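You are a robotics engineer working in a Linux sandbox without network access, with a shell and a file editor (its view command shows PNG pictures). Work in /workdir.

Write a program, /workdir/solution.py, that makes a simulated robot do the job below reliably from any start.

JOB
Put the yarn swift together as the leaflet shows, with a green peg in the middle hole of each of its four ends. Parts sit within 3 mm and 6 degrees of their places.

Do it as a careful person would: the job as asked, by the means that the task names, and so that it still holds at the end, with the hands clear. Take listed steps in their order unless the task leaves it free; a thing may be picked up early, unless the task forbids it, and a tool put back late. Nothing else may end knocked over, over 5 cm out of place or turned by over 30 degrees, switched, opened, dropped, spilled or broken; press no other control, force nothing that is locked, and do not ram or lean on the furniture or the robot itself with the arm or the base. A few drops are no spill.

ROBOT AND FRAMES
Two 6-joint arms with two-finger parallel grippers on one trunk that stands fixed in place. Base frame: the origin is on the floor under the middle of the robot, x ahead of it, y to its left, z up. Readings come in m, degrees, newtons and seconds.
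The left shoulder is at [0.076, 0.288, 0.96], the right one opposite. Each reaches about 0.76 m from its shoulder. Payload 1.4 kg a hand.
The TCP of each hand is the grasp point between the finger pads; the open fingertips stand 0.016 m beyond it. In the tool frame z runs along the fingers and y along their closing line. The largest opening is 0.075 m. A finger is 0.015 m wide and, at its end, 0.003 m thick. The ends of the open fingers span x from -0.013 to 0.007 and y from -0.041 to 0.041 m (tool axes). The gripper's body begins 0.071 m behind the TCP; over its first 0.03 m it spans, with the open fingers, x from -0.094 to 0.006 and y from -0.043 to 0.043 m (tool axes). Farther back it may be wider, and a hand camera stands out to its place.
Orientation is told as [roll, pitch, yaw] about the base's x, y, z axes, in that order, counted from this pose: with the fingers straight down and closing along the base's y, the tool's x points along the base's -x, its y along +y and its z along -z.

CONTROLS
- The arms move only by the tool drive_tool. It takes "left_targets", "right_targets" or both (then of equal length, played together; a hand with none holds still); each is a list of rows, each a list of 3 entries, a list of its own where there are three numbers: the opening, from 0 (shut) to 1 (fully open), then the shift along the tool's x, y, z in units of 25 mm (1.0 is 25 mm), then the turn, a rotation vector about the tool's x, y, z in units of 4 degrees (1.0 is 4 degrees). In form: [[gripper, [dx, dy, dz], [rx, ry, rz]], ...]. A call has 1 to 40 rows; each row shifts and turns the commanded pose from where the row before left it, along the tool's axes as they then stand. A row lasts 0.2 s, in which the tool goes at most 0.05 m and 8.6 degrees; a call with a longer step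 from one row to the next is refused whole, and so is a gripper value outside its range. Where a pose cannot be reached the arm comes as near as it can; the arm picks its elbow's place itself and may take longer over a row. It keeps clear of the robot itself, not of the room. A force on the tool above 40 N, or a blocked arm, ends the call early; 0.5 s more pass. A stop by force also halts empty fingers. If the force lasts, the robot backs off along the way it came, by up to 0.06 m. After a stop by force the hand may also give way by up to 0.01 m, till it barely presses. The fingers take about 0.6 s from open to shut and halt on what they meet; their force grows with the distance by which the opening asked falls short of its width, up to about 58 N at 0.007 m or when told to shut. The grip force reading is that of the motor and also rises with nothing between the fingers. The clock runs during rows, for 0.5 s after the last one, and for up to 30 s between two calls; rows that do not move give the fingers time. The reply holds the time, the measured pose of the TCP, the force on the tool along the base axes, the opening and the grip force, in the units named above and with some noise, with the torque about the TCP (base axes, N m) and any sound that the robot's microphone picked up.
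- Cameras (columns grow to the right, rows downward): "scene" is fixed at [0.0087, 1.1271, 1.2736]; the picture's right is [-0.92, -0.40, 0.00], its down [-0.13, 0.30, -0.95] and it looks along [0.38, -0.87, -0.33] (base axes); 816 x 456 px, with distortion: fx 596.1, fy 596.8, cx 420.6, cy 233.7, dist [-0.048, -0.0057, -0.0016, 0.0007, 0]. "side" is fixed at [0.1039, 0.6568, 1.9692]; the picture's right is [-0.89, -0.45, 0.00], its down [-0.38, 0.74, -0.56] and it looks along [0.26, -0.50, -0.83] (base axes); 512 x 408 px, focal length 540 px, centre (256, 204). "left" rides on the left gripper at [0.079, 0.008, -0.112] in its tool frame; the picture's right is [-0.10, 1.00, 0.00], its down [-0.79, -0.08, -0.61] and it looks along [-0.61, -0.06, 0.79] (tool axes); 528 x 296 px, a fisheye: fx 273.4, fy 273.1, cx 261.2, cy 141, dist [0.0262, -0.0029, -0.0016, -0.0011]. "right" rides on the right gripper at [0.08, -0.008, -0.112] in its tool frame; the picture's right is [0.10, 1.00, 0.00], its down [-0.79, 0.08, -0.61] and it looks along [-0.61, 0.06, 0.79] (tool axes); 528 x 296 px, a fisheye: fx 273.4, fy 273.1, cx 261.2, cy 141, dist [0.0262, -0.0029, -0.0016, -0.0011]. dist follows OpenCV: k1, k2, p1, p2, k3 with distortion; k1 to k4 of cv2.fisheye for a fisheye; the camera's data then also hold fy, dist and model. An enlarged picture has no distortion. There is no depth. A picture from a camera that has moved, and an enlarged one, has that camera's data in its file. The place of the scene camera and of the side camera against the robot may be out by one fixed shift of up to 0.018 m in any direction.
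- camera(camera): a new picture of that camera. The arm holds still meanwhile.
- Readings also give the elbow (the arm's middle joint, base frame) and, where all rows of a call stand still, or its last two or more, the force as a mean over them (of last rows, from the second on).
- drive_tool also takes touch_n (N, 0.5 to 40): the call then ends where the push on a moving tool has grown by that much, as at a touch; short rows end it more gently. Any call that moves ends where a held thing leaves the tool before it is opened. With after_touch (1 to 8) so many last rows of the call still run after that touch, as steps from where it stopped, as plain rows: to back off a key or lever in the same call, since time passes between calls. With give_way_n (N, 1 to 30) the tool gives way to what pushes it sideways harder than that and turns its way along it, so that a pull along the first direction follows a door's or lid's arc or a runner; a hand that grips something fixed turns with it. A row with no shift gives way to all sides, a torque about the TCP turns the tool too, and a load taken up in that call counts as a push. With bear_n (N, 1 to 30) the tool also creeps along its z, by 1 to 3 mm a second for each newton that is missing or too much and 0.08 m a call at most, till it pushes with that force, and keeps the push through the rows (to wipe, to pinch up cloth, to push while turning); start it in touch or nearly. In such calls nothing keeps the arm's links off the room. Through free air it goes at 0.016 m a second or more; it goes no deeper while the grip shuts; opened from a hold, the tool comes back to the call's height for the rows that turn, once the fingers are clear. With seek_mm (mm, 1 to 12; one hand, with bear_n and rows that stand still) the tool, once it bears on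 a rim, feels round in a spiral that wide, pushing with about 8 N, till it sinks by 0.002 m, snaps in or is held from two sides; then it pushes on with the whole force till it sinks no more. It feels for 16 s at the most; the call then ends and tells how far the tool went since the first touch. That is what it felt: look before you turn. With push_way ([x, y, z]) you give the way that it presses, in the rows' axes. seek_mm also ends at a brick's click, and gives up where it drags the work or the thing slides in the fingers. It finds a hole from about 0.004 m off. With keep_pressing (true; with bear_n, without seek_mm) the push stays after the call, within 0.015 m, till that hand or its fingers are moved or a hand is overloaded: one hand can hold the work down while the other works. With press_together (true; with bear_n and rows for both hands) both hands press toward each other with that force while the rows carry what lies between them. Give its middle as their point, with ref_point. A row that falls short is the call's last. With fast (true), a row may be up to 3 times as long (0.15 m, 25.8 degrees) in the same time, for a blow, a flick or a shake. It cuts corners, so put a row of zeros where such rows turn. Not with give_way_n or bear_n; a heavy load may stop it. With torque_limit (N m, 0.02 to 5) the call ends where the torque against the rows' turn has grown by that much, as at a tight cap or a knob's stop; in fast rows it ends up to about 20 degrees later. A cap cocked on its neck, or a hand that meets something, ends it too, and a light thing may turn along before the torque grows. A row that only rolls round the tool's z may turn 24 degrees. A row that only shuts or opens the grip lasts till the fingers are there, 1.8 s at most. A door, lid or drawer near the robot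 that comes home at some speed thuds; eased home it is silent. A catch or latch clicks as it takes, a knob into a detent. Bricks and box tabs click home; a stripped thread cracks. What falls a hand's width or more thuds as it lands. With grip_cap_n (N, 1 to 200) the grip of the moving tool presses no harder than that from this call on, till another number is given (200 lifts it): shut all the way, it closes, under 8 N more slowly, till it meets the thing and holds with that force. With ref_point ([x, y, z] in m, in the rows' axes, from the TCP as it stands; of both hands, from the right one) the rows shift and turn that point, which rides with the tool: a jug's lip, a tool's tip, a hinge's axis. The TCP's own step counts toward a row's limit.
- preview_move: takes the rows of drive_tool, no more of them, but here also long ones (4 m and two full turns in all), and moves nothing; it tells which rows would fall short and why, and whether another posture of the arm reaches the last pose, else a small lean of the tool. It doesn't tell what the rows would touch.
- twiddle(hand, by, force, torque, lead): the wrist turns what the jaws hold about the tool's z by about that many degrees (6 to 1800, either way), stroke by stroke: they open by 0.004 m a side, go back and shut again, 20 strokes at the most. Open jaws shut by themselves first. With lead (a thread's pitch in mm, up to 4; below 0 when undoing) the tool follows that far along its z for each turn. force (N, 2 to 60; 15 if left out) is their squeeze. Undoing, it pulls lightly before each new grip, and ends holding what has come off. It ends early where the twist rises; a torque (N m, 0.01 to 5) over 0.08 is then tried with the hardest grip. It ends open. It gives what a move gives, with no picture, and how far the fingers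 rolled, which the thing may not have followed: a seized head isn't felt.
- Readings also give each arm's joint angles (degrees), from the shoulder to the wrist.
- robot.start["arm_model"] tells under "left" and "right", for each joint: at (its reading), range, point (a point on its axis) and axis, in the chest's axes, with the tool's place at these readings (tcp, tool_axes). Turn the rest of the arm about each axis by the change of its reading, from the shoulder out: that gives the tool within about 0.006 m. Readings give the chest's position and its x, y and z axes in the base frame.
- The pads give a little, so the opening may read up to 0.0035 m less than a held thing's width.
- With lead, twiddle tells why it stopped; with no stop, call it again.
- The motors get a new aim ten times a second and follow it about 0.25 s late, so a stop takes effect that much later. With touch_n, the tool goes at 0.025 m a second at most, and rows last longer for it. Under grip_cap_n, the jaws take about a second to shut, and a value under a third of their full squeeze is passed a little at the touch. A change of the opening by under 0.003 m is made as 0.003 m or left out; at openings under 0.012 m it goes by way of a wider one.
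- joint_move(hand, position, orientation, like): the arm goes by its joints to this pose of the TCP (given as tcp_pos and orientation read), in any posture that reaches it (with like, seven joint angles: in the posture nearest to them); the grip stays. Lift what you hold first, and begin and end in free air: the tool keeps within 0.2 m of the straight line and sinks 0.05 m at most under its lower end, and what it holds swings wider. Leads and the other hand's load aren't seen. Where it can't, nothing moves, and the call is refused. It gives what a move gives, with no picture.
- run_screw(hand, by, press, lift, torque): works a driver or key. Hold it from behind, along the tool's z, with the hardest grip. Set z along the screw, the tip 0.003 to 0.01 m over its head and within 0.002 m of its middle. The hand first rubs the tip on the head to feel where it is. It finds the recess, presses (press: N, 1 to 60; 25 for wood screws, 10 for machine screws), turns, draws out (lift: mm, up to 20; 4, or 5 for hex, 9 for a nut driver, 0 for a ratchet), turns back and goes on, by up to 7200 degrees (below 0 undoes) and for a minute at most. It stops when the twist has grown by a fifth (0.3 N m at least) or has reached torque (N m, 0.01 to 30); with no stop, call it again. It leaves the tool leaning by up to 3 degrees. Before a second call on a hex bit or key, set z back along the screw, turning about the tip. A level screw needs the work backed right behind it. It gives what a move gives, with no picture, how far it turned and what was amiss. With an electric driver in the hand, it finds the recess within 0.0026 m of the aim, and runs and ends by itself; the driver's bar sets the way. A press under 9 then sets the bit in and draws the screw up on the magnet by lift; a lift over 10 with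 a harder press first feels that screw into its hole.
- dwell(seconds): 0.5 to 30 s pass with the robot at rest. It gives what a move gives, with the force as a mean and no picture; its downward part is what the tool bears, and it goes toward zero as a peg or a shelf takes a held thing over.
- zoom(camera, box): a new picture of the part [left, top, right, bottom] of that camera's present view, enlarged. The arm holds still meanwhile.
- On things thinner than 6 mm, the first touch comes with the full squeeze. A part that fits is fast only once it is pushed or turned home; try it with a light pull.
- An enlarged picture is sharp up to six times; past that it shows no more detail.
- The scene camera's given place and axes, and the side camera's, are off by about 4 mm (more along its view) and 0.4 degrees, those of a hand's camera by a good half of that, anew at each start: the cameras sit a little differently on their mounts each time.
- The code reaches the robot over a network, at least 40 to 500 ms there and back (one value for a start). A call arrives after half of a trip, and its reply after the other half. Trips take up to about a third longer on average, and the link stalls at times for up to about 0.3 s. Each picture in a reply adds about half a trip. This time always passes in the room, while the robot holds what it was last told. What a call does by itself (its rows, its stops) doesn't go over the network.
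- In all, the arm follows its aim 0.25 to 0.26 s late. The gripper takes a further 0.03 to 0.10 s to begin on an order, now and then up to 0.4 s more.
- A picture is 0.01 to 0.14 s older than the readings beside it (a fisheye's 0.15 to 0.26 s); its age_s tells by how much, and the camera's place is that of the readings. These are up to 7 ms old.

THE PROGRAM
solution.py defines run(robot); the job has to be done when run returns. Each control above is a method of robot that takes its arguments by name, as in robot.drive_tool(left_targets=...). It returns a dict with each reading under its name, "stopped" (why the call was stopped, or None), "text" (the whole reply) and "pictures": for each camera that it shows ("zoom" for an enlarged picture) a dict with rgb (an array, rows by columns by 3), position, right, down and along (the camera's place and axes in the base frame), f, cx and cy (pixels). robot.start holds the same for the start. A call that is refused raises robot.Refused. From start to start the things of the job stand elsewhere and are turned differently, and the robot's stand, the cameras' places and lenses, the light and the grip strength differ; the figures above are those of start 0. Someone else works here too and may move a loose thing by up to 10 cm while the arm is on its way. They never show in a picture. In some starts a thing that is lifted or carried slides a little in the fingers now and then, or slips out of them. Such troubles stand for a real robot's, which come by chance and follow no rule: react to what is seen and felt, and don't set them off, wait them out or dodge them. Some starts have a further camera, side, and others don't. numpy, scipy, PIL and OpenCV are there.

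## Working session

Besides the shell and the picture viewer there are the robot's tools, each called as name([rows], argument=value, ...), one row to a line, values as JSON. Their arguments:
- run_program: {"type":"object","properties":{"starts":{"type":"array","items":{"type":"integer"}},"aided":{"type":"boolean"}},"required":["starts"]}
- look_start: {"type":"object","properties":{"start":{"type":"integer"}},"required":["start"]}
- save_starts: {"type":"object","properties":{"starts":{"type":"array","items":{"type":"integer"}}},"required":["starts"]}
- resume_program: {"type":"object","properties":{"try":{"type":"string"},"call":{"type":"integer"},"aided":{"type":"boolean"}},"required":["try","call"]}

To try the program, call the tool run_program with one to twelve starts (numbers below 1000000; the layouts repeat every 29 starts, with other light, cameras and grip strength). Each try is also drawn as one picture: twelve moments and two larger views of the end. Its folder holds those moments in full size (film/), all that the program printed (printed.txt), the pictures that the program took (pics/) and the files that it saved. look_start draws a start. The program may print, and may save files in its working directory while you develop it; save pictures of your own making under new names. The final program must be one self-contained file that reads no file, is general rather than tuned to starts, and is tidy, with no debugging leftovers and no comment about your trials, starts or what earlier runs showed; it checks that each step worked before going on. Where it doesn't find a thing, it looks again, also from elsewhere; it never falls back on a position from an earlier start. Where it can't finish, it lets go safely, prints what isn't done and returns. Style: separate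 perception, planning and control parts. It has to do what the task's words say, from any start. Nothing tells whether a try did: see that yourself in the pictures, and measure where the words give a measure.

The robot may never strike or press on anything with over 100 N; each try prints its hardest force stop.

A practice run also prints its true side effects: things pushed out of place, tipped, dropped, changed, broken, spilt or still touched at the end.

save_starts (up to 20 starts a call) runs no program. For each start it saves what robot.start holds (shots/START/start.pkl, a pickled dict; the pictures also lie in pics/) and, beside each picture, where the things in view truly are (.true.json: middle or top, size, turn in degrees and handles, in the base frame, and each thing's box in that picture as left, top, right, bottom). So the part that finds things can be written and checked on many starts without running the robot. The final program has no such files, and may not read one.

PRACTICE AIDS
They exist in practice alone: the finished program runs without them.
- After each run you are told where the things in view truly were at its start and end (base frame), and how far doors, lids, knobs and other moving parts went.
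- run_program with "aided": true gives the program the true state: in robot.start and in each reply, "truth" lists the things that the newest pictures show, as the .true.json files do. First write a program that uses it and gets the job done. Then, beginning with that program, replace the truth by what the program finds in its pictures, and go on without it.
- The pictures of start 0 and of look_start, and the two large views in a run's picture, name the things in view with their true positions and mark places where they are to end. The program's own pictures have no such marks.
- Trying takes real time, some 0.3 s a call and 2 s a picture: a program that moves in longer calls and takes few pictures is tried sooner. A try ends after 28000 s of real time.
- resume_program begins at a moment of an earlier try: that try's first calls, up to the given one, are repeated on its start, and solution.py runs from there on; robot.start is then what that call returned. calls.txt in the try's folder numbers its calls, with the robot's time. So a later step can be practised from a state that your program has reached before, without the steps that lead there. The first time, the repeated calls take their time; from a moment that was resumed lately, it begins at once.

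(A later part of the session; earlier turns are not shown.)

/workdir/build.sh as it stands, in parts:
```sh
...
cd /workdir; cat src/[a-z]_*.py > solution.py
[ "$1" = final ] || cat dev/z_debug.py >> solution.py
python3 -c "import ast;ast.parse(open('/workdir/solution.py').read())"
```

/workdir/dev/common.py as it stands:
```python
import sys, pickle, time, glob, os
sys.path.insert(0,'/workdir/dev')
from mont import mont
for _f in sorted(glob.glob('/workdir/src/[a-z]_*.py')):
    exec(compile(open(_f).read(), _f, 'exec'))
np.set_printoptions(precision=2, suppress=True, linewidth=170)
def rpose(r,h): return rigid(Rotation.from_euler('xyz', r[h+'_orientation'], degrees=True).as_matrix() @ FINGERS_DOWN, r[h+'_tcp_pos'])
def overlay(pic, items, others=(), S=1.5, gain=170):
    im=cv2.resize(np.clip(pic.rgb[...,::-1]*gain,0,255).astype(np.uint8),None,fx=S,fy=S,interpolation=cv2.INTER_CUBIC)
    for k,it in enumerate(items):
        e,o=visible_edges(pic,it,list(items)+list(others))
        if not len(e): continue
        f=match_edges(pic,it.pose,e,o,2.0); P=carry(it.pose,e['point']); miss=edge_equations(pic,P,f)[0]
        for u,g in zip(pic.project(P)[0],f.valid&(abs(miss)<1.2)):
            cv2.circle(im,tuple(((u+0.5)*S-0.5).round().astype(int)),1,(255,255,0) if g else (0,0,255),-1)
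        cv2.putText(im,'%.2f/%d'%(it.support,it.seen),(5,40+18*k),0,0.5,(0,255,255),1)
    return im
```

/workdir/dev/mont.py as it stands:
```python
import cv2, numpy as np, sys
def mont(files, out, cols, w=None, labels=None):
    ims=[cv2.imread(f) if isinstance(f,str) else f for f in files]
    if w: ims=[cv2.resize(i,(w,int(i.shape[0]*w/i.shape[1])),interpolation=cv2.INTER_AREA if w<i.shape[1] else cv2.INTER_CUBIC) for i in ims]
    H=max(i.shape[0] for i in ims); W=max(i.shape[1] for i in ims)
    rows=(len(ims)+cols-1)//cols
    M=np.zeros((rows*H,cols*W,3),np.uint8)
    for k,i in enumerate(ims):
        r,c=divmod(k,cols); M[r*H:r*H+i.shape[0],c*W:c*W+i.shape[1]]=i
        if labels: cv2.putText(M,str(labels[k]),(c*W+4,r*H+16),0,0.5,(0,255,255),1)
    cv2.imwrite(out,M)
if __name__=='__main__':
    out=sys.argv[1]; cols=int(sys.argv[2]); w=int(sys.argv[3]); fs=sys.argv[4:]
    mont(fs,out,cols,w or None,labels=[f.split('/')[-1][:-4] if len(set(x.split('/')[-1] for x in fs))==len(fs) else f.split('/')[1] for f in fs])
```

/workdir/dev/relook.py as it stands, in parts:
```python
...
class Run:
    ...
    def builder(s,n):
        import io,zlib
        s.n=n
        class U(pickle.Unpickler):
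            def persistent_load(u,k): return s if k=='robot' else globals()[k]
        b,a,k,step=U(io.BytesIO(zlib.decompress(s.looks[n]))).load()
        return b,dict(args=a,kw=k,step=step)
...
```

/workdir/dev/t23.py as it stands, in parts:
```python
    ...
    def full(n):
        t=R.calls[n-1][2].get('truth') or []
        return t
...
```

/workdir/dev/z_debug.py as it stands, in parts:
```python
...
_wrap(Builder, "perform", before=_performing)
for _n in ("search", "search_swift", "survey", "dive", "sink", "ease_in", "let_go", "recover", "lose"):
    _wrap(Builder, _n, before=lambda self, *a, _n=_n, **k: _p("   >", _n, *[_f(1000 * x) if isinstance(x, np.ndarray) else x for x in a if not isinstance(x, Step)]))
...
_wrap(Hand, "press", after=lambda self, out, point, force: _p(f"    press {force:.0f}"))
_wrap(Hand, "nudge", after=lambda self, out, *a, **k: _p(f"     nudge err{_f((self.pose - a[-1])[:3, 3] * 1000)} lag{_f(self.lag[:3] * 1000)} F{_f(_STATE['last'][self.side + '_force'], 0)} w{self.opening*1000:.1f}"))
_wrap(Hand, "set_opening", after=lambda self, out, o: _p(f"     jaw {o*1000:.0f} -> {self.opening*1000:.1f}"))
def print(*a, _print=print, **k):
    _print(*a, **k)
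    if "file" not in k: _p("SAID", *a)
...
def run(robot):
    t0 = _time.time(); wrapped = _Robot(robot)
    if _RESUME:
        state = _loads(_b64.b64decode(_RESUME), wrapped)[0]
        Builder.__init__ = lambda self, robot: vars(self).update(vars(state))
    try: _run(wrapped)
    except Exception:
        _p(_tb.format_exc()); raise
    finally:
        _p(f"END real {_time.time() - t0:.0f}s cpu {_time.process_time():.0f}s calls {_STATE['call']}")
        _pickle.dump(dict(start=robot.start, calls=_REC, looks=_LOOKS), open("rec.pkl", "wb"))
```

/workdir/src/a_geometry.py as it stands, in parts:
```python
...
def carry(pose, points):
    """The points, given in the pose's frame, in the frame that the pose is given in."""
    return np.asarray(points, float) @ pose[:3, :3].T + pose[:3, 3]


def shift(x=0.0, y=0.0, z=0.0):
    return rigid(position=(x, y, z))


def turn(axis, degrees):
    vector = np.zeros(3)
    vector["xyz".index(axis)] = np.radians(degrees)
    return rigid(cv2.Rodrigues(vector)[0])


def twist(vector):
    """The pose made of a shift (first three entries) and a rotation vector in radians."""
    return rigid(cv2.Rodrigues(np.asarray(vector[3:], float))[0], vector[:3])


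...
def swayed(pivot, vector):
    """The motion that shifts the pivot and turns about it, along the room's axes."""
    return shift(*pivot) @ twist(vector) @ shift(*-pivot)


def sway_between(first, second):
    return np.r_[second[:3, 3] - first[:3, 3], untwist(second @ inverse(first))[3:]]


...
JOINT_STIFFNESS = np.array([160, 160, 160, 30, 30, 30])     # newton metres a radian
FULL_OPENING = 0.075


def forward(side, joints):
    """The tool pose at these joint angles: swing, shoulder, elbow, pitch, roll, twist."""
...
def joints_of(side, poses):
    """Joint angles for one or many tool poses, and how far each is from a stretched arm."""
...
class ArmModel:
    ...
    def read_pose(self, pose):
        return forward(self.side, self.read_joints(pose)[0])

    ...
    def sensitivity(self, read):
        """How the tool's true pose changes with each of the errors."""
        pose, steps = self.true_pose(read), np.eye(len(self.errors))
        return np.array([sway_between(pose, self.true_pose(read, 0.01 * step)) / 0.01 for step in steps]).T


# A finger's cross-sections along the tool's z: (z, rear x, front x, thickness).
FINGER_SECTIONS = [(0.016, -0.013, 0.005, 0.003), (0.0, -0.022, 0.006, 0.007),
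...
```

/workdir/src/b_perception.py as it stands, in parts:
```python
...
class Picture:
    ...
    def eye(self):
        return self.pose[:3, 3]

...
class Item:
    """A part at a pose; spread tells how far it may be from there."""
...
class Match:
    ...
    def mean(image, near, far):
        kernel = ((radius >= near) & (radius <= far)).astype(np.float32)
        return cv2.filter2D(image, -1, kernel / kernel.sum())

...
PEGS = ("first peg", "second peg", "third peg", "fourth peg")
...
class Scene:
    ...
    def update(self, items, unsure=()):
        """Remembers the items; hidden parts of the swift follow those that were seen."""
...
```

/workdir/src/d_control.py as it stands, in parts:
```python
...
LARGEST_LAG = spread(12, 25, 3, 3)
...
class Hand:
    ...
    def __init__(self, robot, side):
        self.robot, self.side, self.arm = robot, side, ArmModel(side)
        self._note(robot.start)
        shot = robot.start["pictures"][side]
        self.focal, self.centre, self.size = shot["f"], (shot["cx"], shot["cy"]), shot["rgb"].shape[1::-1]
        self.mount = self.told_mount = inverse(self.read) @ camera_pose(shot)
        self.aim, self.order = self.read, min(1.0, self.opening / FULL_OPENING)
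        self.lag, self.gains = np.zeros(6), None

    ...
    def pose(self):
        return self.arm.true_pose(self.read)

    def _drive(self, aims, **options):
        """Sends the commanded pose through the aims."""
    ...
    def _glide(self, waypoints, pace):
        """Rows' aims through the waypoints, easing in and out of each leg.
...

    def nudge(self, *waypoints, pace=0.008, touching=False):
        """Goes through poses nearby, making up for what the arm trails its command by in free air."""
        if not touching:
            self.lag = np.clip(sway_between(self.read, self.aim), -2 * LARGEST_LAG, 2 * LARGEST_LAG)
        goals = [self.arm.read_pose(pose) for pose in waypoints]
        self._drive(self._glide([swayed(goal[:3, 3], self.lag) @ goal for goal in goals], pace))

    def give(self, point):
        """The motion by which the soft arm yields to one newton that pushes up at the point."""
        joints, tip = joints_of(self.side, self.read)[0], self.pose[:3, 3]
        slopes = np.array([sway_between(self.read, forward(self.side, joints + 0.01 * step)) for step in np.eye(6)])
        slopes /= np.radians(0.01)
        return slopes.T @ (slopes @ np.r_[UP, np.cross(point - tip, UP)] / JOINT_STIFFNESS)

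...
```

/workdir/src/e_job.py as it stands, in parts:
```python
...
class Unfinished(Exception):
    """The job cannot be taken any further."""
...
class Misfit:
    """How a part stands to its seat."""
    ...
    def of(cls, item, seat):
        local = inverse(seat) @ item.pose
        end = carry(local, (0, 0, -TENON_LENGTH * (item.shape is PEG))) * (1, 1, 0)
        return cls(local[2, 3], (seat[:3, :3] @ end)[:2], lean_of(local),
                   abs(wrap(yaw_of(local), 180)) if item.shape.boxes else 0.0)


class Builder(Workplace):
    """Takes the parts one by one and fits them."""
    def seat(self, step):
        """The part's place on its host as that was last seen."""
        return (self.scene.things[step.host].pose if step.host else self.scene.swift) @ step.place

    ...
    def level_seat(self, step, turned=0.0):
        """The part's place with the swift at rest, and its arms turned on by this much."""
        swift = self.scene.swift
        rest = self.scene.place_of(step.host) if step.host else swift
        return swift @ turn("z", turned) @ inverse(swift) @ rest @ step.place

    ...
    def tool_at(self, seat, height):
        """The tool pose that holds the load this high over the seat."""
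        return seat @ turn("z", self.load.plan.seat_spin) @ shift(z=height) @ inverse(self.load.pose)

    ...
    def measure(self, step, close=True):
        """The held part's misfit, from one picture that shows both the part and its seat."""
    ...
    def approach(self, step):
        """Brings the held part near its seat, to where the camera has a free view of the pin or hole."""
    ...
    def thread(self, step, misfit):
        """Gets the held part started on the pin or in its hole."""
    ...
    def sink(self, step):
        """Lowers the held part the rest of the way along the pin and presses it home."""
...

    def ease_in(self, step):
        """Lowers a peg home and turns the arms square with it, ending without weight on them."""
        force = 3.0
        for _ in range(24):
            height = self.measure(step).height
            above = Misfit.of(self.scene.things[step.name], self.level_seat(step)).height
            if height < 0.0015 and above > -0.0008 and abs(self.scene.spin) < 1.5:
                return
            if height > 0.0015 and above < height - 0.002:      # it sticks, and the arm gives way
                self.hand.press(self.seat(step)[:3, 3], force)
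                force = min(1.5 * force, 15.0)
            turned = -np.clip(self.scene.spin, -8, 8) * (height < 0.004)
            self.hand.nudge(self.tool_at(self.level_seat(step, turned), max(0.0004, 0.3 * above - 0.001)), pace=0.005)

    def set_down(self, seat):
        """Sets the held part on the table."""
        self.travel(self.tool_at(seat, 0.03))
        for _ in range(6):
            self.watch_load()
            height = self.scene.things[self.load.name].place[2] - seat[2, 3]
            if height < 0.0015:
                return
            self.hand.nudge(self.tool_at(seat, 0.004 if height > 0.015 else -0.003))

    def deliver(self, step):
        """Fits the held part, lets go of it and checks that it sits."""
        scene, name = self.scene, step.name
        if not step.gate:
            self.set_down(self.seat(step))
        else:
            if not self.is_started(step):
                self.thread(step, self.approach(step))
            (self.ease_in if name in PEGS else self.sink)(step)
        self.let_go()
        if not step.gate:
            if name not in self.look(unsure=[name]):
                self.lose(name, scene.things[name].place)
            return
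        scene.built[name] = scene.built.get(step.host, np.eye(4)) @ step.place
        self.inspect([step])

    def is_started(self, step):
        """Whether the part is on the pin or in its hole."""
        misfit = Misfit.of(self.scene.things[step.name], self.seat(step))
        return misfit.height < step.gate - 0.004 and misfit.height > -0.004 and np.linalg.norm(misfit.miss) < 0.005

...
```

```bash
cd /workdir/dev && cat > t43.py <<'E'
from relook import *
data={}
for f in sorted(glob.glob('/workdir/runs/027_start*')):
    R=Run(f); seq={'left':[],'right':[]}
    aim={s:rpose(R.start,s) for s in seq}
    for n,(name,kw,r) in enumerate(R.calls,1):
        if n in R.looks and name=='zoom':
            b,L=R.builder(n); h=b.hand
            free=True
            if b.load and L['step'] is not None and b.scene.swift is not None:
                try:
                    T=Misfit.of(Item(b.scene.things[b.load.name].shape,h.pose@b.load.pose),b.seat(L['step'])); free=T.height>L['step'].gate+0.0005
                except Exception: free=False
            aim[h.side]=h.aim
            if seq[h.side]: seq[h.side][-1]['free']=free; seq[h.side][-1]['load']=b.load and b.load.name; seq[h.side][-1]['aims'][-1]=joints_of(h.side,h.aim)[0]
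        if name=='drive_tool':
            s='left' if 'left_targets' in kw else 'right'; A=[]
            for g,d,w in kw[s+'_targets']:
                aim[s]=aim[s]@twist(np.r_[np.array(d)*0.025,np.radians(np.array(w)*4)]); A.append(joints_of(s,aim[s])[0])
            seq[s].append(dict(n=n,aims=np.array(A),read=joints_of(s,rpose(r,s))[0],free=False,load=None,side=s))
    for s in seq: data[f[-11:].strip('/')+s[0]]=seq[s]
pickle.dump(data,open('drives.pkl','wb'))
E
python3 t43.py; cat > t44.py <<'E'
from common import *
data=pickle.load(open('drives.pkl','rb'))
def tipjac(side,q):
    tip=lambda q:carry(forward(side,q),(0.02,0,0.06)); J=np.array([(tip(q+0.01*e)-tip(q))/0.01 for e in np.eye(6)]).T
    return turn('z',-q[0])[:3,:3]@J*1000
def resid(seq,play):
    p=np.zeros(6); last=seq[0]['aims'][0]; out=[]; prev=None
    for d in seq:
        p0=p.copy()
        for a in d['aims']: p=np.clip(p+a-last,-play,play); last=a
        if prev is not None and d['free'] and prev['free'] and abs(d['aims'][-1]-prev['aims'][-1]).max()<5:
            out.append((d['read']-prev['read']-(d['aims'][-1]-prev['aims'][-1]-(p-p0)),d))
        prev=d
    return out
grid=np.arange(0,0.6,0.03); tot=0
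for k,seq in data.items():
    if len(seq)<10: continue
    E=np.array([[r for r,d in resid(seq,np.full(6,g))] for g in grid])
    if E.ndim<3 or E.shape[1]<8: continue
    S=(E**2).mean(1)**.5; tot=tot+(E**2).sum(1); print(k,E.shape[1],'play',grid[S.argmin(0)],'rms0',S[0],'rms',S.min(0))
best=grid[tot.argmin(0)]; print(best)
for play in (0*best,best):
    e=np.array([tipjac(d['side'],d['read'])@r for seq in data.values() if len(seq)>9 for r,d in resid(seq,play)]); print(len(e),e.std(0),np.percentile(abs(e),90,axis=0))
E
python3 t44.py
```

```text
027_start1l 117 play [0.09 0.57 0.24 0.45 0.15 0.03] rms0 [0.1  0.54 0.42 0.72 0.22 0.16] rms [0.09 0.41 0.37 0.64 0.2  0.15]
027_start1r 29 play [0.   0.3  0.06 0.03 0.15 0.06] rms0 [0.1  0.29 0.31 0.22 0.16 0.13] rms [0.1  0.13 0.3  0.22 0.15 0.11]
027_start10r 25 play [0.12 0.3  0.18 0.03 0.18 0.06] rms0 [0.09 0.27 0.27 0.25 0.14 0.17] rms [0.08 0.17 0.24 0.25 0.11 0.14]
027_start12r 67 play [0.18 0.3  0.15 0.09 0.09 0.09] rms0 [0.09 0.33 0.34 0.34 0.15 0.18] rms [0.08 0.18 0.29 0.31 0.14 0.15]
027_start2l 17 play [0.15 0.3  0.09 0.12 0.18 0.  ] rms0 [0.09 0.3  0.26 0.3  0.2  0.15] rms [0.06 0.15 0.24 0.27 0.11 0.15]
027_start3r 101 play [0.09 0.45 0.21 0.18 0.15 0.06] rms0 [0.1  0.48 0.33 0.42 0.22 0.14] rms [0.08 0.17 0.23 0.33 0.17 0.12]
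027_start4l 8 play [0.12 0.   0.   0.   0.18 0.24] rms0 [0.07 0.08 0.17 0.22 0.19 0.17] rms [0.06 0.08 0.17 0.22 0.13 0.14]
027_start6l 21 play [0.   0.54 0.03 0.03 0.   0.06] rms0 [0.09 0.34 0.21 0.31 0.13 0.2 ] rms [0.09 0.18 0.2  0.31 0.13 0.17]
027_start6r 22 play [0.06 0.3  0.06 0.06 0.03 0.27] rms0 [0.08 0.23 0.26 0.23 0.13 0.14] rms [0.07 0.14 0.25 0.22 0.13 0.07]
027_start9l 14 play [0.06 0.3  0.21 0.18 0.15 0.03] rms0 [0.07 0.41 0.27 0.28 0.13 0.11] rms [0.05 0.24 0.18 0.24 0.11 0.1 ]
027_start9r 36 play [0.15 0.36 0.   0.03 0.09 0.  ] rms0 [0.12 0.28 0.38 0.36 0.16 0.14] rms [0.09 0.2  0.38 0.36 0.15 0.14]
[0.09 0.42 0.15 0.15 0.12 0.06]
490 [2.05 0.72 3.56] [3.03 1.18 6.23]
490 [1.79 0.7  2.25] [2.73 1.09 3.88]
```

```bash
cd /workdir/dev && cat >> t44.py <<'E'
for k in ('027_start12r','027_start3r','027_start10r','027_start9r','027_start6r'):
    E=np.array([r for r,d in resid(data[k],np.array([.09,.33,.12,.1,.12,.06]))]); print(k,E.std(0),'sum',E[:,1:4].sum(1).std()); print(np.corrcoef(E.T)[1:4])
E
python3 t44.py | tail -20; cat p_noise.py; ls ../runs | head -40
```

```text
027_start12r [0.08 0.18 0.29 0.31 0.14 0.15] sum 0.24396160155149932
[[-0.17  1.   -0.73  0.7   0.13 -0.01]
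 [ 0.25 -0.73  1.   -0.86 -0.2  -0.03]
 [-0.09  0.7  -0.86  1.    0.08 -0.01]]
027_start3r [0.08 0.2  0.24 0.35 0.17 0.12] sum 0.399299238853065
[[-0.12  1.   -0.01  0.3   0.05  0.03]
 [ 0.13 -0.01  1.   -0.61  0.01  0.05]
 [-0.17  0.3  -0.61  1.   -0.02 -0.02]]
027_start10r [0.09 0.17 0.24 0.26 0.11 0.14] sum 0.19464635564081323
[[-0.04  1.   -0.26  0.2  -0.2  -0.17]
 [-0.33 -0.26  1.   -0.89  0.1   0.12]
 [ 0.27  0.2  -0.89  1.   -0.16 -0.13]]
027_start9r [0.1  0.18 0.4  0.38 0.15 0.15] sum 0.22044400891994592
[[-0.16  1.   -0.64  0.58  0.03 -0.01]
 [ 0.07 -0.64  1.   -0.91  0.15  0.13]
 [ 0.03  0.58 -0.91  1.   -0.17 -0.25]]
027_start6r [0.07 0.13 0.26 0.22 0.13 0.11] sum 0.20653768137116615
[[-0.22  1.   -0.38  0.54 -0.02  0.03]
 [-0.1  -0.38  1.   -0.83  0.33 -0.02]
 [-0.2   0.54 -0.83  1.   -0.21 -0.07]]
import pickle
def run(robot):
    log=[]
    class R:
        start=robot.start
        def drive_tool(s,**k):
            s.last=robot.drive_tool(**k); return s.last
    r=R()
    side="left"; h=Hand(r,side); home=level(0.45,-0.0,0.90,-40)@pointing(15)
    h.move(raised(h.pose,0.05),home)
    def row(d,R0): return [h.order,(R0.T@np.array(d)/0.025).tolist(),[0,0,0]]
    def go(tag,steps,**o):
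        R0=h.aim[:3,:3]
        rep=r.drive_tool(left_targets=[row(d,R0) for d in steps],**o); h._note(rep)
        h.aim=shift(*np.sum(steps,axis=0))@h.aim
        log.append((tag,h.aim.copy(),h.read.copy(),rep["stopped"],rep["time_s"],rep["left_force"]))
    Z=(0,0,0)
    for tag,dz,n,rows,o in (("0.2",0.0002,20,1,{}),("0.7",0.0007,15,1,{}),("2",0.002,12,1,{}),("6",0.006,8,1,{}),("6x3",0.002,8,3,{}),("6x12",0.0005,8,12,{}),("6touch",0.006,8,1,dict(touch_n=30))):
        for rep in range(2):
            for way in (1,-1):
                go("turn",[(0,0,way*0.006),Z])
                for k in range(n): go(tag+("u" if way>0 else "d"),[(0,0,way*dz)]*rows+[Z],**o)
    way=(h.aim[:3,:3].T@np.array([0,0,-1.0])).tolist()
    for rep in range(3):
        h.aim=h.read; h.move(raised(home,0.07))
        for k in range(8):
            if h.read[2,3]<0.86: break
            go("bear",[Z],bear_n=1,push_way=way)
            if k<2: print(r.last["text"][-400:])
    pickle.dump(log,open("log.pkl","wb"))
002_start0
004_start0
005_start0
006_start0
007_start10
007_start12
007_start2
008_start0
009_start0
010_start0
011_start0
012_start0
013_start0
014_start0
015_start0
016_start0
017_start0
018_start0
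019_start0
020_start0
020_start2
020_start3
021_start0
022_start0
023_start0
023_start2
023_start3
024_start2
025_start2
026_start0
026_start2
026_start3
026_start4
026_start6
026_start7
027_start1
027_start10
027_start12
027_start2
027_start3
```

```bash
cd /workdir/dev && ls ../runs/*/log.pkl; cat > t45.py <<'E'
from common import *
log=pickle.load(open(sys.argv[1],'rb')); last=None; c=0
for tag,aim,read,*r in log:
    a,q=joints_of('left',aim)[0],joints_of('left',read)[0]
    if last is not None and tag in sys.argv[2:]:
        d=turn('z',-q[0])[:3,:3]@(read-last[2])[:3,3]*1000; l=turn('z',-q[0])[:3,:3]@(aim-read)[:3,3]*1000
        print(tag,'dAim',' '.join('%5.2f'%x for x in (a-last[0])[1:4]),' dRead',' '.join('%5.2f'%x for x in q-last[1]),' lag',' '.join('%5.2f'%x for x in (a-q)[:4]),' tcp',d.round(1),l.round(1))
        c+=1
        if c>44: break
    last=a,q,read
E
python3 t45.py $(ls ../runs/*/log.pkl | tail -1) 0.7d 2d
```

```text
../runs/005_start0/log.pkl
../runs/006_start0/log.pkl
../runs/007_start10/log.pkl
../runs/007_start12/log.pkl
../runs/007_start2/log.pkl
../runs/015_start0/log.pkl
../runs/019_start0/log.pkl
0.7d dAim -0.02  0.20 -0.18  dRead  0.00  0.01  0.07 -0.19 -0.00 -0.00  lag -0.02 -0.11 -0.02  0.03  tcp [ 0.5  0.  -0.4] [ 0.  -0.2  1. ]
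0.7d dAim -0.02  0.20 -0.18  dRead  0.00  0.00  0.00  0.00  0.00  0.00  lag -0.02 -0.13  0.18 -0.15  tcp [0. 0. 0.] [ 0.  -0.2  0.3]
0.7d dAim -0.02  0.20 -0.18  dRead  0.03  0.05  0.45 -0.40 -0.00 -0.03  lag -0.06 -0.20 -0.07  0.08  tcp [-0.1  0.3 -2.4] [ 0.1 -0.5  2. ]
0.7d dAim -0.02  0.20 -0.18  dRead -0.01 -0.03  0.05 -0.02  0.00  0.01  lag -0.05 -0.19  0.07 -0.08  tcp [-0.1 -0.1  0. ] [ 0.2 -0.5  1.3]
0.7d dAim -0.02  0.20 -0.18  dRead  0.01  0.03 -0.05  0.02 -0.00 -0.01  lag -0.06 -0.24  0.32 -0.27  tcp [0.1 0.1 0. ] [ 0.1 -0.5  0.6]
0.7d dAim -0.02  0.19 -0.17  dRead -0.01 -0.01  0.46 -0.35  0.01  0.01  lag -0.04 -0.26  0.05 -0.10  tcp [-0.3 -0.1 -2. ] [ 0.4 -0.4  1.9]
0.7d dAim -0.02  0.19 -0.17  dRead -0.01  0.02 -0.00 -0.12 -0.00  0.01  lag -0.03 -0.29  0.25 -0.15  tcp [ 0.5 -0.1 -0.1] [-0.  -0.3  1.3]
0.7d dAim -0.02  0.19 -0.17  dRead -0.02 -0.25  1.10 -0.65  0.01  0.02  lag -0.01 -0.06 -0.67  0.32  tcp [-1.4 -0.2 -2.9] [ 1.3 -0.1  3.5]
0.7d dAim -0.02  0.19 -0.17  dRead  0.00  0.00  0.00  0.00  0.00  0.00  lag -0.01 -0.07 -0.48  0.15  tcp [0. 0. 0.] [ 1.3 -0.1  2.8]
0.7d dAim -0.02  0.19 -0.17  dRead  0.02  0.11  0.04 -0.16 -0.00 -0.02  lag -0.03 -0.20 -0.34  0.14  tcp [ 0.4  0.2 -1.1] [ 1.  -0.3  3.2]
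0.7d dAim -0.01  0.19 -0.17  dRead -0.00 -0.06  0.20 -0.25 -0.00  0.00  lag -0.02 -0.16 -0.35  0.21  tcp [ 0.3 -0.  -0.4] [ 0.7 -0.2  2.9]
0.7d dAim -0.01  0.18 -0.17  dRead  0.00 -0.00  0.03 -0.02  0.00  0.00  lag -0.02 -0.17 -0.20  0.07  tcp [ 0.   0.  -0.1] [ 0.7 -0.2  2.3]
0.7d dAim -0.01  0.18 -0.17  dRead -0.00 -0.01  0.14 -0.23 -0.00  0.01  lag -0.02 -0.17 -0.15  0.12  tcp [ 0.4 -0.1 -0.5] [ 0.3 -0.2  2.1]
0.7d dAim -0.01  0.18 -0.17  dRead  0.02  0.08  0.22 -0.11  0.00 -0.02  lag -0.04 -0.27 -0.19  0.06  tcp [-0.5  0.2 -1.7] [ 0.8 -0.4  3.1]
0.7d dAim -0.01  0.18 -0.17  dRead -0.01 -0.08  0.17 -0.19 -0.00  0.01  lag -0.03 -0.20 -0.19  0.09  tcp [ 0.2 -0.1 -0.1] [ 0.6 -0.3  2.5]
0.7d dAim -0.02  0.20 -0.18  dRead  0.05 -0.02  0.62 -0.50 -0.01 -0.05  lag -0.05 -0.17  0.37 -0.20  tcp [-0.2  0.5 -2.6] [-0.4 -0.4 -0.3]
0.7d dAim -0.02  0.20 -0.18  dRead -0.07 -0.02  0.52 -0.30  0.03  0.06  lag  0.02 -0.17  0.05 -0.08  tcp [-0.7 -0.5 -2.2] [0.3 0.1 1.2]
0.7d dAim -0.02  0.20 -0.18  dRead  0.02  0.04 -0.09  0.05 -0.01 -0.02  lag -0.01 -0.23  0.34 -0.31  tcp [0.1 0.2 0.1] [ 0.2 -0.1  0.4]
0.7d dAim -0.02  0.20 -0.18  dRead -0.02  0.02  0.10 -0.22  0.00  0.02  lag  0.01 -0.28  0.44 -0.26  tcp [ 0.5 -0.2 -0.6] [-0.3  0.1  0.3]
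0.7d dAim -0.02  0.20 -0.18  dRead  0.01 -0.01  0.30 -0.19  0.00 -0.01  lag  0.00 -0.29  0.33 -0.24  tcp [-0.3  0.1 -1.3] [-0.   0.   0.9]
0.7d dAim -0.02  0.19 -0.17  dRead  0.00 -0.04  0.68 -0.44  0.01 -0.00  lag  0.00 -0.27 -0.15  0.02  tcp [-0.8  0.  -2.7] [ 0.8 -0.   2.9]
0.7d dAim -0.02  0.19 -0.17  dRead  0.02 -0.01  0.23 -0.22 -0.00 -0.02  lag -0.01 -0.27 -0.19  0.06  tcp [ 0.   0.1 -0.9] [ 0.8 -0.2  3.1]
0.7d dAim -0.02  0.19 -0.17  dRead  0.01 -0.04  0.20 -0.16 -0.00 -0.01  lag -0.02 -0.25 -0.20  0.05  tcp [-0.1  0.1 -0.6] [ 0.8 -0.3  3. ]
0.7d dAim -0.02  0.19 -0.17  dRead  0.06 -0.09  0.36 -0.36  0.00  0.04  lag -0.09 -0.18 -0.37  0.24  tcp [ 0.2  0.5 -0.8] [ 0.6 -0.8  3.1]
0.7d dAim -0.02  0.19 -0.17  dRead  0.00 -0.00  0.03 -0.02  0.00  0.00  lag -0.09 -0.19 -0.21  0.10  tcp [ 0.   0.  -0.1] [ 0.6 -0.8  2.5]
0.7d dAim -0.01  0.19 -0.17  dRead -0.03 -0.02  0.15 -0.13 -0.02 -0.07  lag -0.06 -0.18 -0.17  0.06  tcp [-0.  -0.3 -0.5] [ 0.6 -0.5  2.3]
0.7d dAim -0.01  0.18 -0.17  dRead -0.01  0.04  0.10 -0.24 -0.00  0.01  lag -0.05 -0.23 -0.09  0.12  tcp [ 0.6 -0.1 -0.7] [ 0.1 -0.4  2.3]
0.7d dAim -0.01  0.18 -0.17  dRead -0.05  0.03  0.30 -0.13  0.02  0.05  lag  0.00 -0.27 -0.21  0.08  tcp [-0.7 -0.4 -1.6] [ 0.8 -0.   3.2]
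0.7d dAim -0.01  0.18 -0.17  dRead  0.04 -0.27  0.65 -0.37 -0.01 -0.04  lag -0.03 -0.02 -0.67  0.29  tcp [-0.7  0.3 -0.7] [ 1.5 -0.3  3.2]
0.7d dAim -0.01  0.18 -0.17  dRead -0.01  0.01  0.24 -0.24  0.00  0.01  lag -0.02 -0.03 -0.73  0.36  tcp [ 0.1 -0.1 -1.1] [ 1.5 -0.3  3.6]
2d dAim -0.12  0.69 -0.56  dRead  0.03 -0.23  0.92 -0.80 -0.01 -0.03  lag -0.03 -0.07 -0.69  0.36  tcp [ 0.2  0.3 -2.2] [ 1.  -0.3  3.7]
2d dAim -0.11  0.67 -0.55  dRead -0.01  0.12  0.34 -0.36  0.01  0.01  lag -0.02 -0.31 -0.36  0.17  tcp [ 0.2 -0.1 -2.5] [ 0.8 -0.3  4.2]
2d dAim -0.10  0.65 -0.54  dRead -0.07 -0.61  1.36 -0.75  0.02  0.07  lag  0.05  0.20 -1.08  0.38  tcp [-1.4 -0.6 -1.1] [2.3 0.3 3.3]
2d dAim -0.10  0.63 -0.53  dRead  0.09 -0.08  0.70 -0.62 -0.02 -0.09  lag -0.04  0.19 -1.15  0.46  tcp [ 0.   0.8 -2.4] [ 2.2 -0.4  3.7]
2d dAim -0.09  0.61 -0.53  dRead -0.02 -0.17  0.68 -0.61  0.00  0.02  lag -0.03  0.27 -1.21  0.54  tcp [ 0.1 -0.2 -1.6] [ 2.1 -0.3  3.3]
2d dAim -0.08  0.60 -0.52  dRead -0.07  0.09  0.50 -0.59 -0.01 -0.03  lag  0.05  0.10 -1.12  0.61  tcp [ 0.5 -0.6 -2.9] [1.6 0.4 4.2]
2d dAim -0.07  0.58 -0.51  dRead  0.05 -0.13  0.61 -0.58  0.01  0.05  lag -0.00  0.16 -1.14  0.68  tcp [ 0.2  0.4 -1.6] [ 1.4 -0.   3.8]
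2d dAim -0.06  0.57 -0.51  dRead -0.01 -0.04  0.41 -0.27  0.01  0.01  lag  0.01  0.14 -0.98  0.44  tcp [-0.4 -0.1 -1.5] [1.9 0.  3.3]
2d dAim -0.06  0.56 -0.50  dRead -0.02 -0.14  0.60 -0.56  0.00  0.02  lag  0.03  0.23 -1.03  0.50  tcp [ 0.1 -0.2 -1.5] [1.7 0.2 2.8]
2d dAim -0.05  0.54 -0.49  dRead  0.03  0.05  0.10 -0.14 -0.01 -0.03  lag -0.00  0.13 -0.58  0.15  tcp [ 0.2  0.3 -0.8] [ 1.6 -0.1  1.6]
2d dAim -0.04  0.53 -0.49  dRead -0.03  0.02  0.26 -0.47 -0.00  0.03  lag  0.03  0.08 -0.31  0.13  tcp [ 1.  -0.3 -1.2] [0.6 0.2 0.8]
2d dAim -0.04  0.52 -0.48  dRead  0.01 -0.10  0.64 -0.54 -0.00 -0.01  lag  0.01  0.14 -0.43  0.19  tcp [-0.2  0.1 -2. ] [0.8 0.1 0.8]
2d dAim -0.12  0.69 -0.56  dRead -0.04 -0.04  0.54 -0.49  0.01  0.04  lag -0.00 -0.06 -0.71  0.37  tcp [ 0.2 -0.4 -2. ] [ 1.1 -0.1  3.7]
2d dAim -0.11  0.67 -0.55  dRead  0.02  0.08  0.14 -0.23 -0.00 -0.02  lag -0.02 -0.26 -0.19  0.05  tcp [ 0.4  0.2 -1.3] [ 0.7 -0.2  3. ]
2d dAim -0.10  0.65 -0.54  dRead  0.01 -0.15  0.87 -0.72 -0.00 -0.01  lag -0.03 -0.21 -0.41  0.22  tcp [-0.1  0.1 -2.6] [ 0.7 -0.3  3.6]
```

```bash
cd /workdir/dev && cat > t46.py <<'E'
exec(open('t44.py').read().split('grid=')[0])
base=np.array([.09,.33,.12,.1,.12,.06])
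rows=[]
for k,seq in data.items():
    if len(seq)<10: continue
    p=np.zeros(6); last=seq[0]['aims'][0]; prev=None
    for d in seq:
        p0=p.copy()
        for a in d['aims']: p=np.clip(p+a-last,-base,base); last=a
        if prev is not None and d['free'] and prev['free'] and abs(d['aims'][-1]-prev['aims'][-1]).max()<5:
            da=d['aims'][-1]-prev['aims'][-1]; dr=d['read']-prev['read']
            if abs(p-p0)[1]>0.55 and abs(da[1])>0.7: rows.append((d['read'][1],d['read'][2],(da-dr)[1]*np.sign(da[1])/2,abs(da[1]),abs(dr[1]),d['side']=='left'))
        prev=d
rows=np.array(rows)
for lo in range(-20,90,10):
    s=rows[(rows[:,0]>=lo)&(rows[:,0]<lo+10)]
    if len(s): print(lo,len(s),s.mean(0),s[:,2].std().round(2))
E
python3 t46.py
```

```text
20 8 [ 24.7  103.32   0.34   0.9    0.23   0.5 ] 0.04
30 27 [36.92 96.61  0.4   1.22  0.42  0.22] 0.09
40 14 [42.66 91.8   0.47  2.08  1.14  0.57] 0.29
50 1 [50.24 79.37  0.66  3.34  2.03  1.  ] 0.0
```

```bash
cd /workdir && python3 - <<'E'
p='src/a_geometry.py'; s=open(p).read()
s=s.replace('''FULL_OPENING = 0.075
''','''JOINT_PLAY = np.array([0.08, 0.33, 0.13, 0.1, 0.12, 0.06])  # by which friction makes a joint trail its aim
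FULL_OPENING = 0.075
''')
open(p,'w').write(s)
p='src/d_control.py'; s=open(p).read()
s=s.replace("self.lag, self.gains = np.zeros(6), None","self.lag, self.trail, self.gains = np.zeros(6), np.zeros(6), None")
s=s.replace('''                for step in steps]
        for first in''','''                for step in steps]
        for step in np.diff(joints_of(self.side, np.array(aims))[0], axis=0):
            self.trail = np.clip(self.trail + step, -JOINT_PLAY, JOINT_PLAY)
        for first in''')
a=s.index("    def nudge("); b=s.index("    def give(")
s=s[:a]+'''    def nudge(self, goal, pace=0.008, touching=False):
        """Goes to a pose nearby, making up for the arm's sag and for the play of joints that turn back."""
        start = joints_of(self.side, self.aim)[0] - self.trail
        if not touching:
            self.lag = np.clip(sway_between(self.read, forward(self.side, start)), -2 * LARGEST_LAG, 2 * LARGEST_LAG)
        goal = self.arm.read_pose(goal)
        end = joints_of(self.side, swayed(goal[:3, 3], self.lag) @ goal)[0]
        trail = np.where(abs(end - start) > JOINT_PLAY / 4, np.sign(end - start) * JOINT_PLAY, self.trail)
        self._drive(self._glide([forward(self.side, joints + trail) for joints in (start, end)], pace))

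'''+s[b:]
open(p,'w').write(s)
p='src/e_job.py'; s=open(p).read()
a=s.index("    def ease_in("); b=s.index("    def set_down(")
s=s[:a]+'''    def plug_in(self, step):
        """Lowers a peg into its hole by small steps, and turns the arms square with it.

        An arm tips at a light touch; if it sprang back from far down, it would shake the other pegs out.
        """
        scene, stalls = self.scene, 0
        for count in range(80):
            misfit = self.measure(step)
            above = Misfit.of(scene.things[step.name], self.level_seat(step)).height
            gap, tipped = misfit.height - step.gate, misfit.height - above
            if misfit.height < 0.0022 and tipped < 0.0007 and abs(scene.spin) < 1.5:
                return
            lined_up = np.linalg.norm(misfit.miss) < (0.0007 + 0.00002 * count if gap > 0.0005 else 0.0015)
            stalls = (stalls + 1) * (tipped > 0.0009 and misfit.height > 0.0022)
            if gap > 0.0035 or gap > -0.0004 and not (lined_up and misfit.lean < 2):
                goal = step.gate + max(0.002, 0.25 * gap)
            elif stalls:
                goal = above if tipped < 0.002 else misfit.height - 0.0008
            elif gap > -0.002:
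                goal = min(above, step.gate) - 0.0011
            else:
                goal = max(0.001, above - 0.003)
            wiggle = (-1)**stalls * min(0.0005 * max(stalls - 1, 0), 0.002)
            seat = self.level_seat(step, -np.clip(scene.spin, -5, 5) * (gap < -0.006)) @ shift(wiggle)
            self.hand.nudge(self.tool_at(seat, goal), pace=0.013 if gap > 0.0035 else 0.003)
        raise Unfinished(f"the {step.name} would not go in")

'''+s[b:]
s=s.replace('''            if not self.is_started(step):
                self.thread(step, self.approach(step))
            (self.ease_in if name in PEGS else self.sink)(step)
''','''            misfit = None if self.is_started(step) else self.approach(step)
            if name in PEGS:
                self.plug_in(step)
            else:
                if misfit:
                    self.thread(step, misfit)
                self.sink(step)
''')
open(p,'w').write(s)
p='dev/z_debug.py'; s=open(p).read()
s=s.replace('"ease_in"','"plug_in"').replace("(self.pose - a[-1])","(self.pose - a[0])")
s=s.replace('''        Builder.__init__ = lambda self, robot: vars(self).update(vars(state))''','''        Builder.__init__ = lambda self, robot: vars(self).update(vars(state))
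        for h in state.hands.values(): vars(h).setdefault("trail", np.zeros(6))''')
open(p,'w').write(s)
E
cat dev/resume.py; grep -n -E "^(STEP|TAKE|SAID)" runs/027_start10/trace.txt | cut -c1-150 | head -40
```

```text
"""resume.py RUNFOLDER CALL : builds solution.py so that it goes on from the state after that call of the run (a step's start, or the call before a look)"""
import sys, pickle, base64, subprocess
L=pickle.load(open(f'/workdir/runs/{sys.argv[1]}/rec.pkl','rb'))['looks']; n=int(sys.argv[2])
subprocess.run('/workdir/build.sh')
open('/workdir/solution.py','a').write('_RESUME = %r\n'%base64.b64encode(L[-n] if -n in L else L[n+1]).decode())
28:STEP base #39 seat [0.352 -0.063 0.749] yaw 82 errors [-0.3 -0.2 -0.1 1.1 3.2 0.7][3 -3 -1] [0.1 0.3 0.0 -2.3 -1.1 2.6][-6 3 -1]
29:STEP cross foot #39 seat [0.352 -0.063 0.749] yaw 172 errors [-0.3 -0.2 -0.1 1.1 3.2 0.7][3 -3 -1] [0.1 0.3 0.0 -2.3 -1.1 2.6][-6 3 -1]
30:TAKE cross foot #39 t=97.2 left tilt 15 x-48 spins 0 180 cost 2 at [0.385 0.152 0.763]
57:STEP disc #67 seat [0.349 -0.064 0.764] yaw 82 errors [-0.4 0.4 0.4 0.6 3.5 0.9][4 -3 3] [0.3 0.4 0.2 -2.5 -1.0 2.8][-7 1 -0]
58:TAKE disc #67 t=134.4 right tilt 15 x-5 spins 330 315 cost 20 at [0.542 -0.353 0.746]
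88:STEP lower arm #98 seat [0.348 -0.064 0.779] yaw 82 errors [-0.5 0.3 0.4 0.5 3.4 0.8][4 -3 3] [0.4 0.3 -0.0 -2.2 -1.3 2.5][-7 0 -1]
89:TAKE lower arm #98 t=177.2 left tilt 15 x-48 spins 0 180 cost 1 at [0.385 0.228 0.763]
116:STEP upper arm #126 seat [0.349 -0.062 0.780] yaw 173 errors [-0.6 0.2 0.5 0.5 3.6 1.0][3 -4 2] [0.4 0.3 -0.0 -2.2 -1.2 2.6][-7 0 -1]
117:TAKE upper arm #126 t=216.3 left tilt 15 x-48 spins 0 180 cost 2 at [0.383 0.309 0.763]
149:STEP first peg #158 seat [0.362 0.040 0.788] yaw 83 errors [-0.6 0.3 0.6 0.4 3.5 0.9][3 -4 2] [0.4 0.3 0.0 -2.3 -1.2 2.6][-7 0 -1]
150:TAKE first peg #158 t=264.1 right tilt 20 x0 spins 0 330 cost 2 at [0.418 -0.345 0.764]
205:STEP third peg #213 seat [0.244 -0.051 0.789] yaw 173 errors [-0.5 0.3 0.6 0.4 3.5 1.0][2 -4 2] [0.4 0.4 -0.1 -2.2 -1.3 2.6][-6 -0 -0]
206:TAKE third peg #213 t=324.6 right tilt 10 x0 spins 0 240 cost 0 at [0.418 -0.346 0.764]
210:SAID Trying again: the third peg is not where it was.
215:TAKE third peg #220 t=336.4 right tilt 10 x0 spins 345 240 cost 0 at [0.319 -0.355 0.764]
241:STEP second peg #246 seat [0.453 -0.077 0.787] yaw 173 errors [-0.5 0.3 0.6 0.4 3.5 1.0][2 -4 2] [0.4 0.3 -0.0 -2.2 -1.3 2.6][-7 -0 -0]
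242:TAKE second peg #246 t=371.2 right tilt 20 x0 spins 345 225 cost 0 at [0.428 -0.446 0.764]
276:STEP fourth peg #280 seat [0.336 -0.168 0.788] yaw 83 errors [-0.6 0.3 0.6 0.4 3.5 1.0][2 -4 2] [0.4 0.3 -0.0 -2.1 -1.3 2.6][-6 0 -0]
277:TAKE fourth peg #280 t=412.9 right tilt 20 x0 spins 345 300 cost 0 at [0.428 -0.445 0.764]
281:SAID Trying again: the fourth peg is not where it was.
286:TAKE fourth peg #287 t=424.1 right tilt 10 x0 spins 330 300 cost 0 at [0.328 -0.456 0.764]
438:SAID Not finished: could not find the fourth peg.
```

```bash
cd /workdir && sed -n 1,28p runs/027_start10/trace.txt | cut -c1-330; python3 - <<'E'
import pickle
D=pickle.load(open('/workdir/runs/027_start10/rec.pkl','rb'))
for t in D['start']['truth']: print(t['name'],t['centre'],t['yaw'],t['tilt'])
E
```

```text
   > survey
  #3 r ba92 p199 p298 di95 W[-2 2]
      ba[0.350 -0.059 0.749]y82l0.0 p1[0.416 -0.342 0.764]y-1l0.2 p2[0.424 -0.440 0.764]y-1l0.4 di[0.540 -0.351 0.746]y-1l0.0
  #6 l ft97 lo99 up99 W[0 -10]
      ft[0.384 0.138 0.762]y-2l1.5 lo[0.387 0.219 0.763]y-2l1.6 up[0.389 0.299 0.764]y-2l1.4
  #9 r ba99 di99 W[-1 3]
      
  #12 l ft97 lo99 up99 p399 p499 W[-1 -6]
      p3[0.416 -0.366 0.762]y2l0.3 p4[0.425 -0.472 0.761]y2l0.6
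  #15 r di98 W[1 2]
      
  #18 l ft94 lo99 up99 W[-1 -2]
      
  #21 r p399 p499 B199 W[-3 -3]
      B1[0.420 -0.407 0.746]y5l0.3
  #24 l 
      
  #27 r 
      
  #30 l 
      
  #33 r 
      
  #36 l 
      
  #39 r ba91 B272 W[1 -0]
      B2[0.388 0.229 0.746]y1l0.1
STEP base #39 seat [0.352 -0.063 0.749] yaw 82 errors [-0.3 -0.2 -0.1 1.1 3.2 0.7][3 -3 -1] [0.1 0.3 0.0 -2.3 -1.1 2.6][-6 3 -1]
swift base [0.35, -0.062, 0.77] -98.0 0
dark cross foot [0.388, 0.149, 0.763] 1.0 180
bearing disc [0.538, -0.352, 0.752] 51.0 0
swift arm [0.387, 0.229, 0.763] 1.0 0
swift arm [0.386, 0.309, 0.763] 1.0 180
green yarn peg [0.32, -0.353, 0.798] -85.0 0
green yarn peg [0.329, -0.452, 0.798] -85.0 0
green yarn peg [0.419, -0.344, 0.798] -85.0 0
green yarn peg [0.428, -0.443, 0.798] -85.0 0
swift bar board [0.387, 0.229, 0.747] -89.0 0Traceback (most recent call last):
  File "<stdin>", line 3, in <module>
KeyError: 'yaw'
```

```bash
cd /workdir/dev && python3 relook.py s../runs/027_start10 3 6 9 12 15 21 2>&1 | cut -c1-200; sed -n 1,30p ../runs/027_start1/trace.txt | cut -c1-300
```

```text
3 ['base', 'disc', 'first peg', 'second peg'] 53 0.48/113 | 0.48/113 | 0.48/113 | 0.94/102 | 0.94/102 | 0.92/322 0.99/220 0.98/219 0.95/102
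6 ['cross foot', 'lower arm', 'upper arm'] 40 1.00/349 | 1.00/349 | 0.85/372 | 0.31/223 | 0.48/414 | 0.97/262 0.99/390 1.00/349
9 ['base', 'disc'] 3 0.91/86 | 0.91/86 | 0.99/320 1.00/113
12 ['cross foot', 'fourth peg', 'lower arm', 'third peg', 'upper arm'] 13 0.42/218 | 0.44/218 | 1.00/212 | 1.00/184 | 1.00/184 | 0.97/204 1.00/229 1.00/184 1.00/218 1.00/213
15 ['disc'] 1 0.98/113
21 ['fourth peg', 'one board', 'third peg'] 8 0.96/82 | 0.00/139 | 1.00/132 | 0.00/181 | 1.00/131 | 1.00/130 1.00/126 1.00/173
   > survey
  #3 r B199 ba93 p199 p299 p399 p496 W[-1 11]
      B1[0.445 -0.294 0.746]y-4l0.0 ba[0.424 -0.049 0.749]y-27l0.1 p1[0.443 -0.333 0.764]y-1l0.2 p2[0.450 -0.233 0.764]y-1l0.3 p3[0.349 -0.227 0.764]y-1l0.1 p4[0.343 -0.327 0.764]y-0l0.5
  #6 l ft75 lo72 up59 W[52 23]
      ft[0.498 0.237 0.759]y9l2.8 lo[0.601 0.350 0.761]y13l0.4 up[0.505 0.411 0.749]y10l0.4
  #9 r ba92 p187 p298 W[2 3]
      
  #12 l ft98 di89 W[21 -66]
      di[0.572 -0.463 0.735]y-10l8.7
  #15 r ba99 p297 W[-0 1]
      
  #18 l ft95 lo59 W[23 -1]
      
  #21 r p399 p495 W[-0 -1]
      
  #24 l 
      
  #27 r ba99 W[1 1]
      
  #30 l ba65 ft97 lo99 di88 W[12 -4]
      
  #33 r 
      
  #36 l ft99 lo98 W[8 1]
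      
  #39 r ba94 p384 B297 W[2 -4]
      B2[0.458 0.303 0.745]y2l0.5
STEP base #39 seat [0.405 -0.015 0.749] yaw 105 errors [-0.1 -1.5 -0.8 4.3 -0.7 -7.5][16 -1 -4] [-0.1 -0.2 0.0 2.2 -1.0 -6.3][10 -3 -4]
TAKE base #39 t=98.5 left tilt 15 x-48 spins 0 180 cost 1 at [0.443 -0.061 0.749]
     jaw 52 -> 51.9
```

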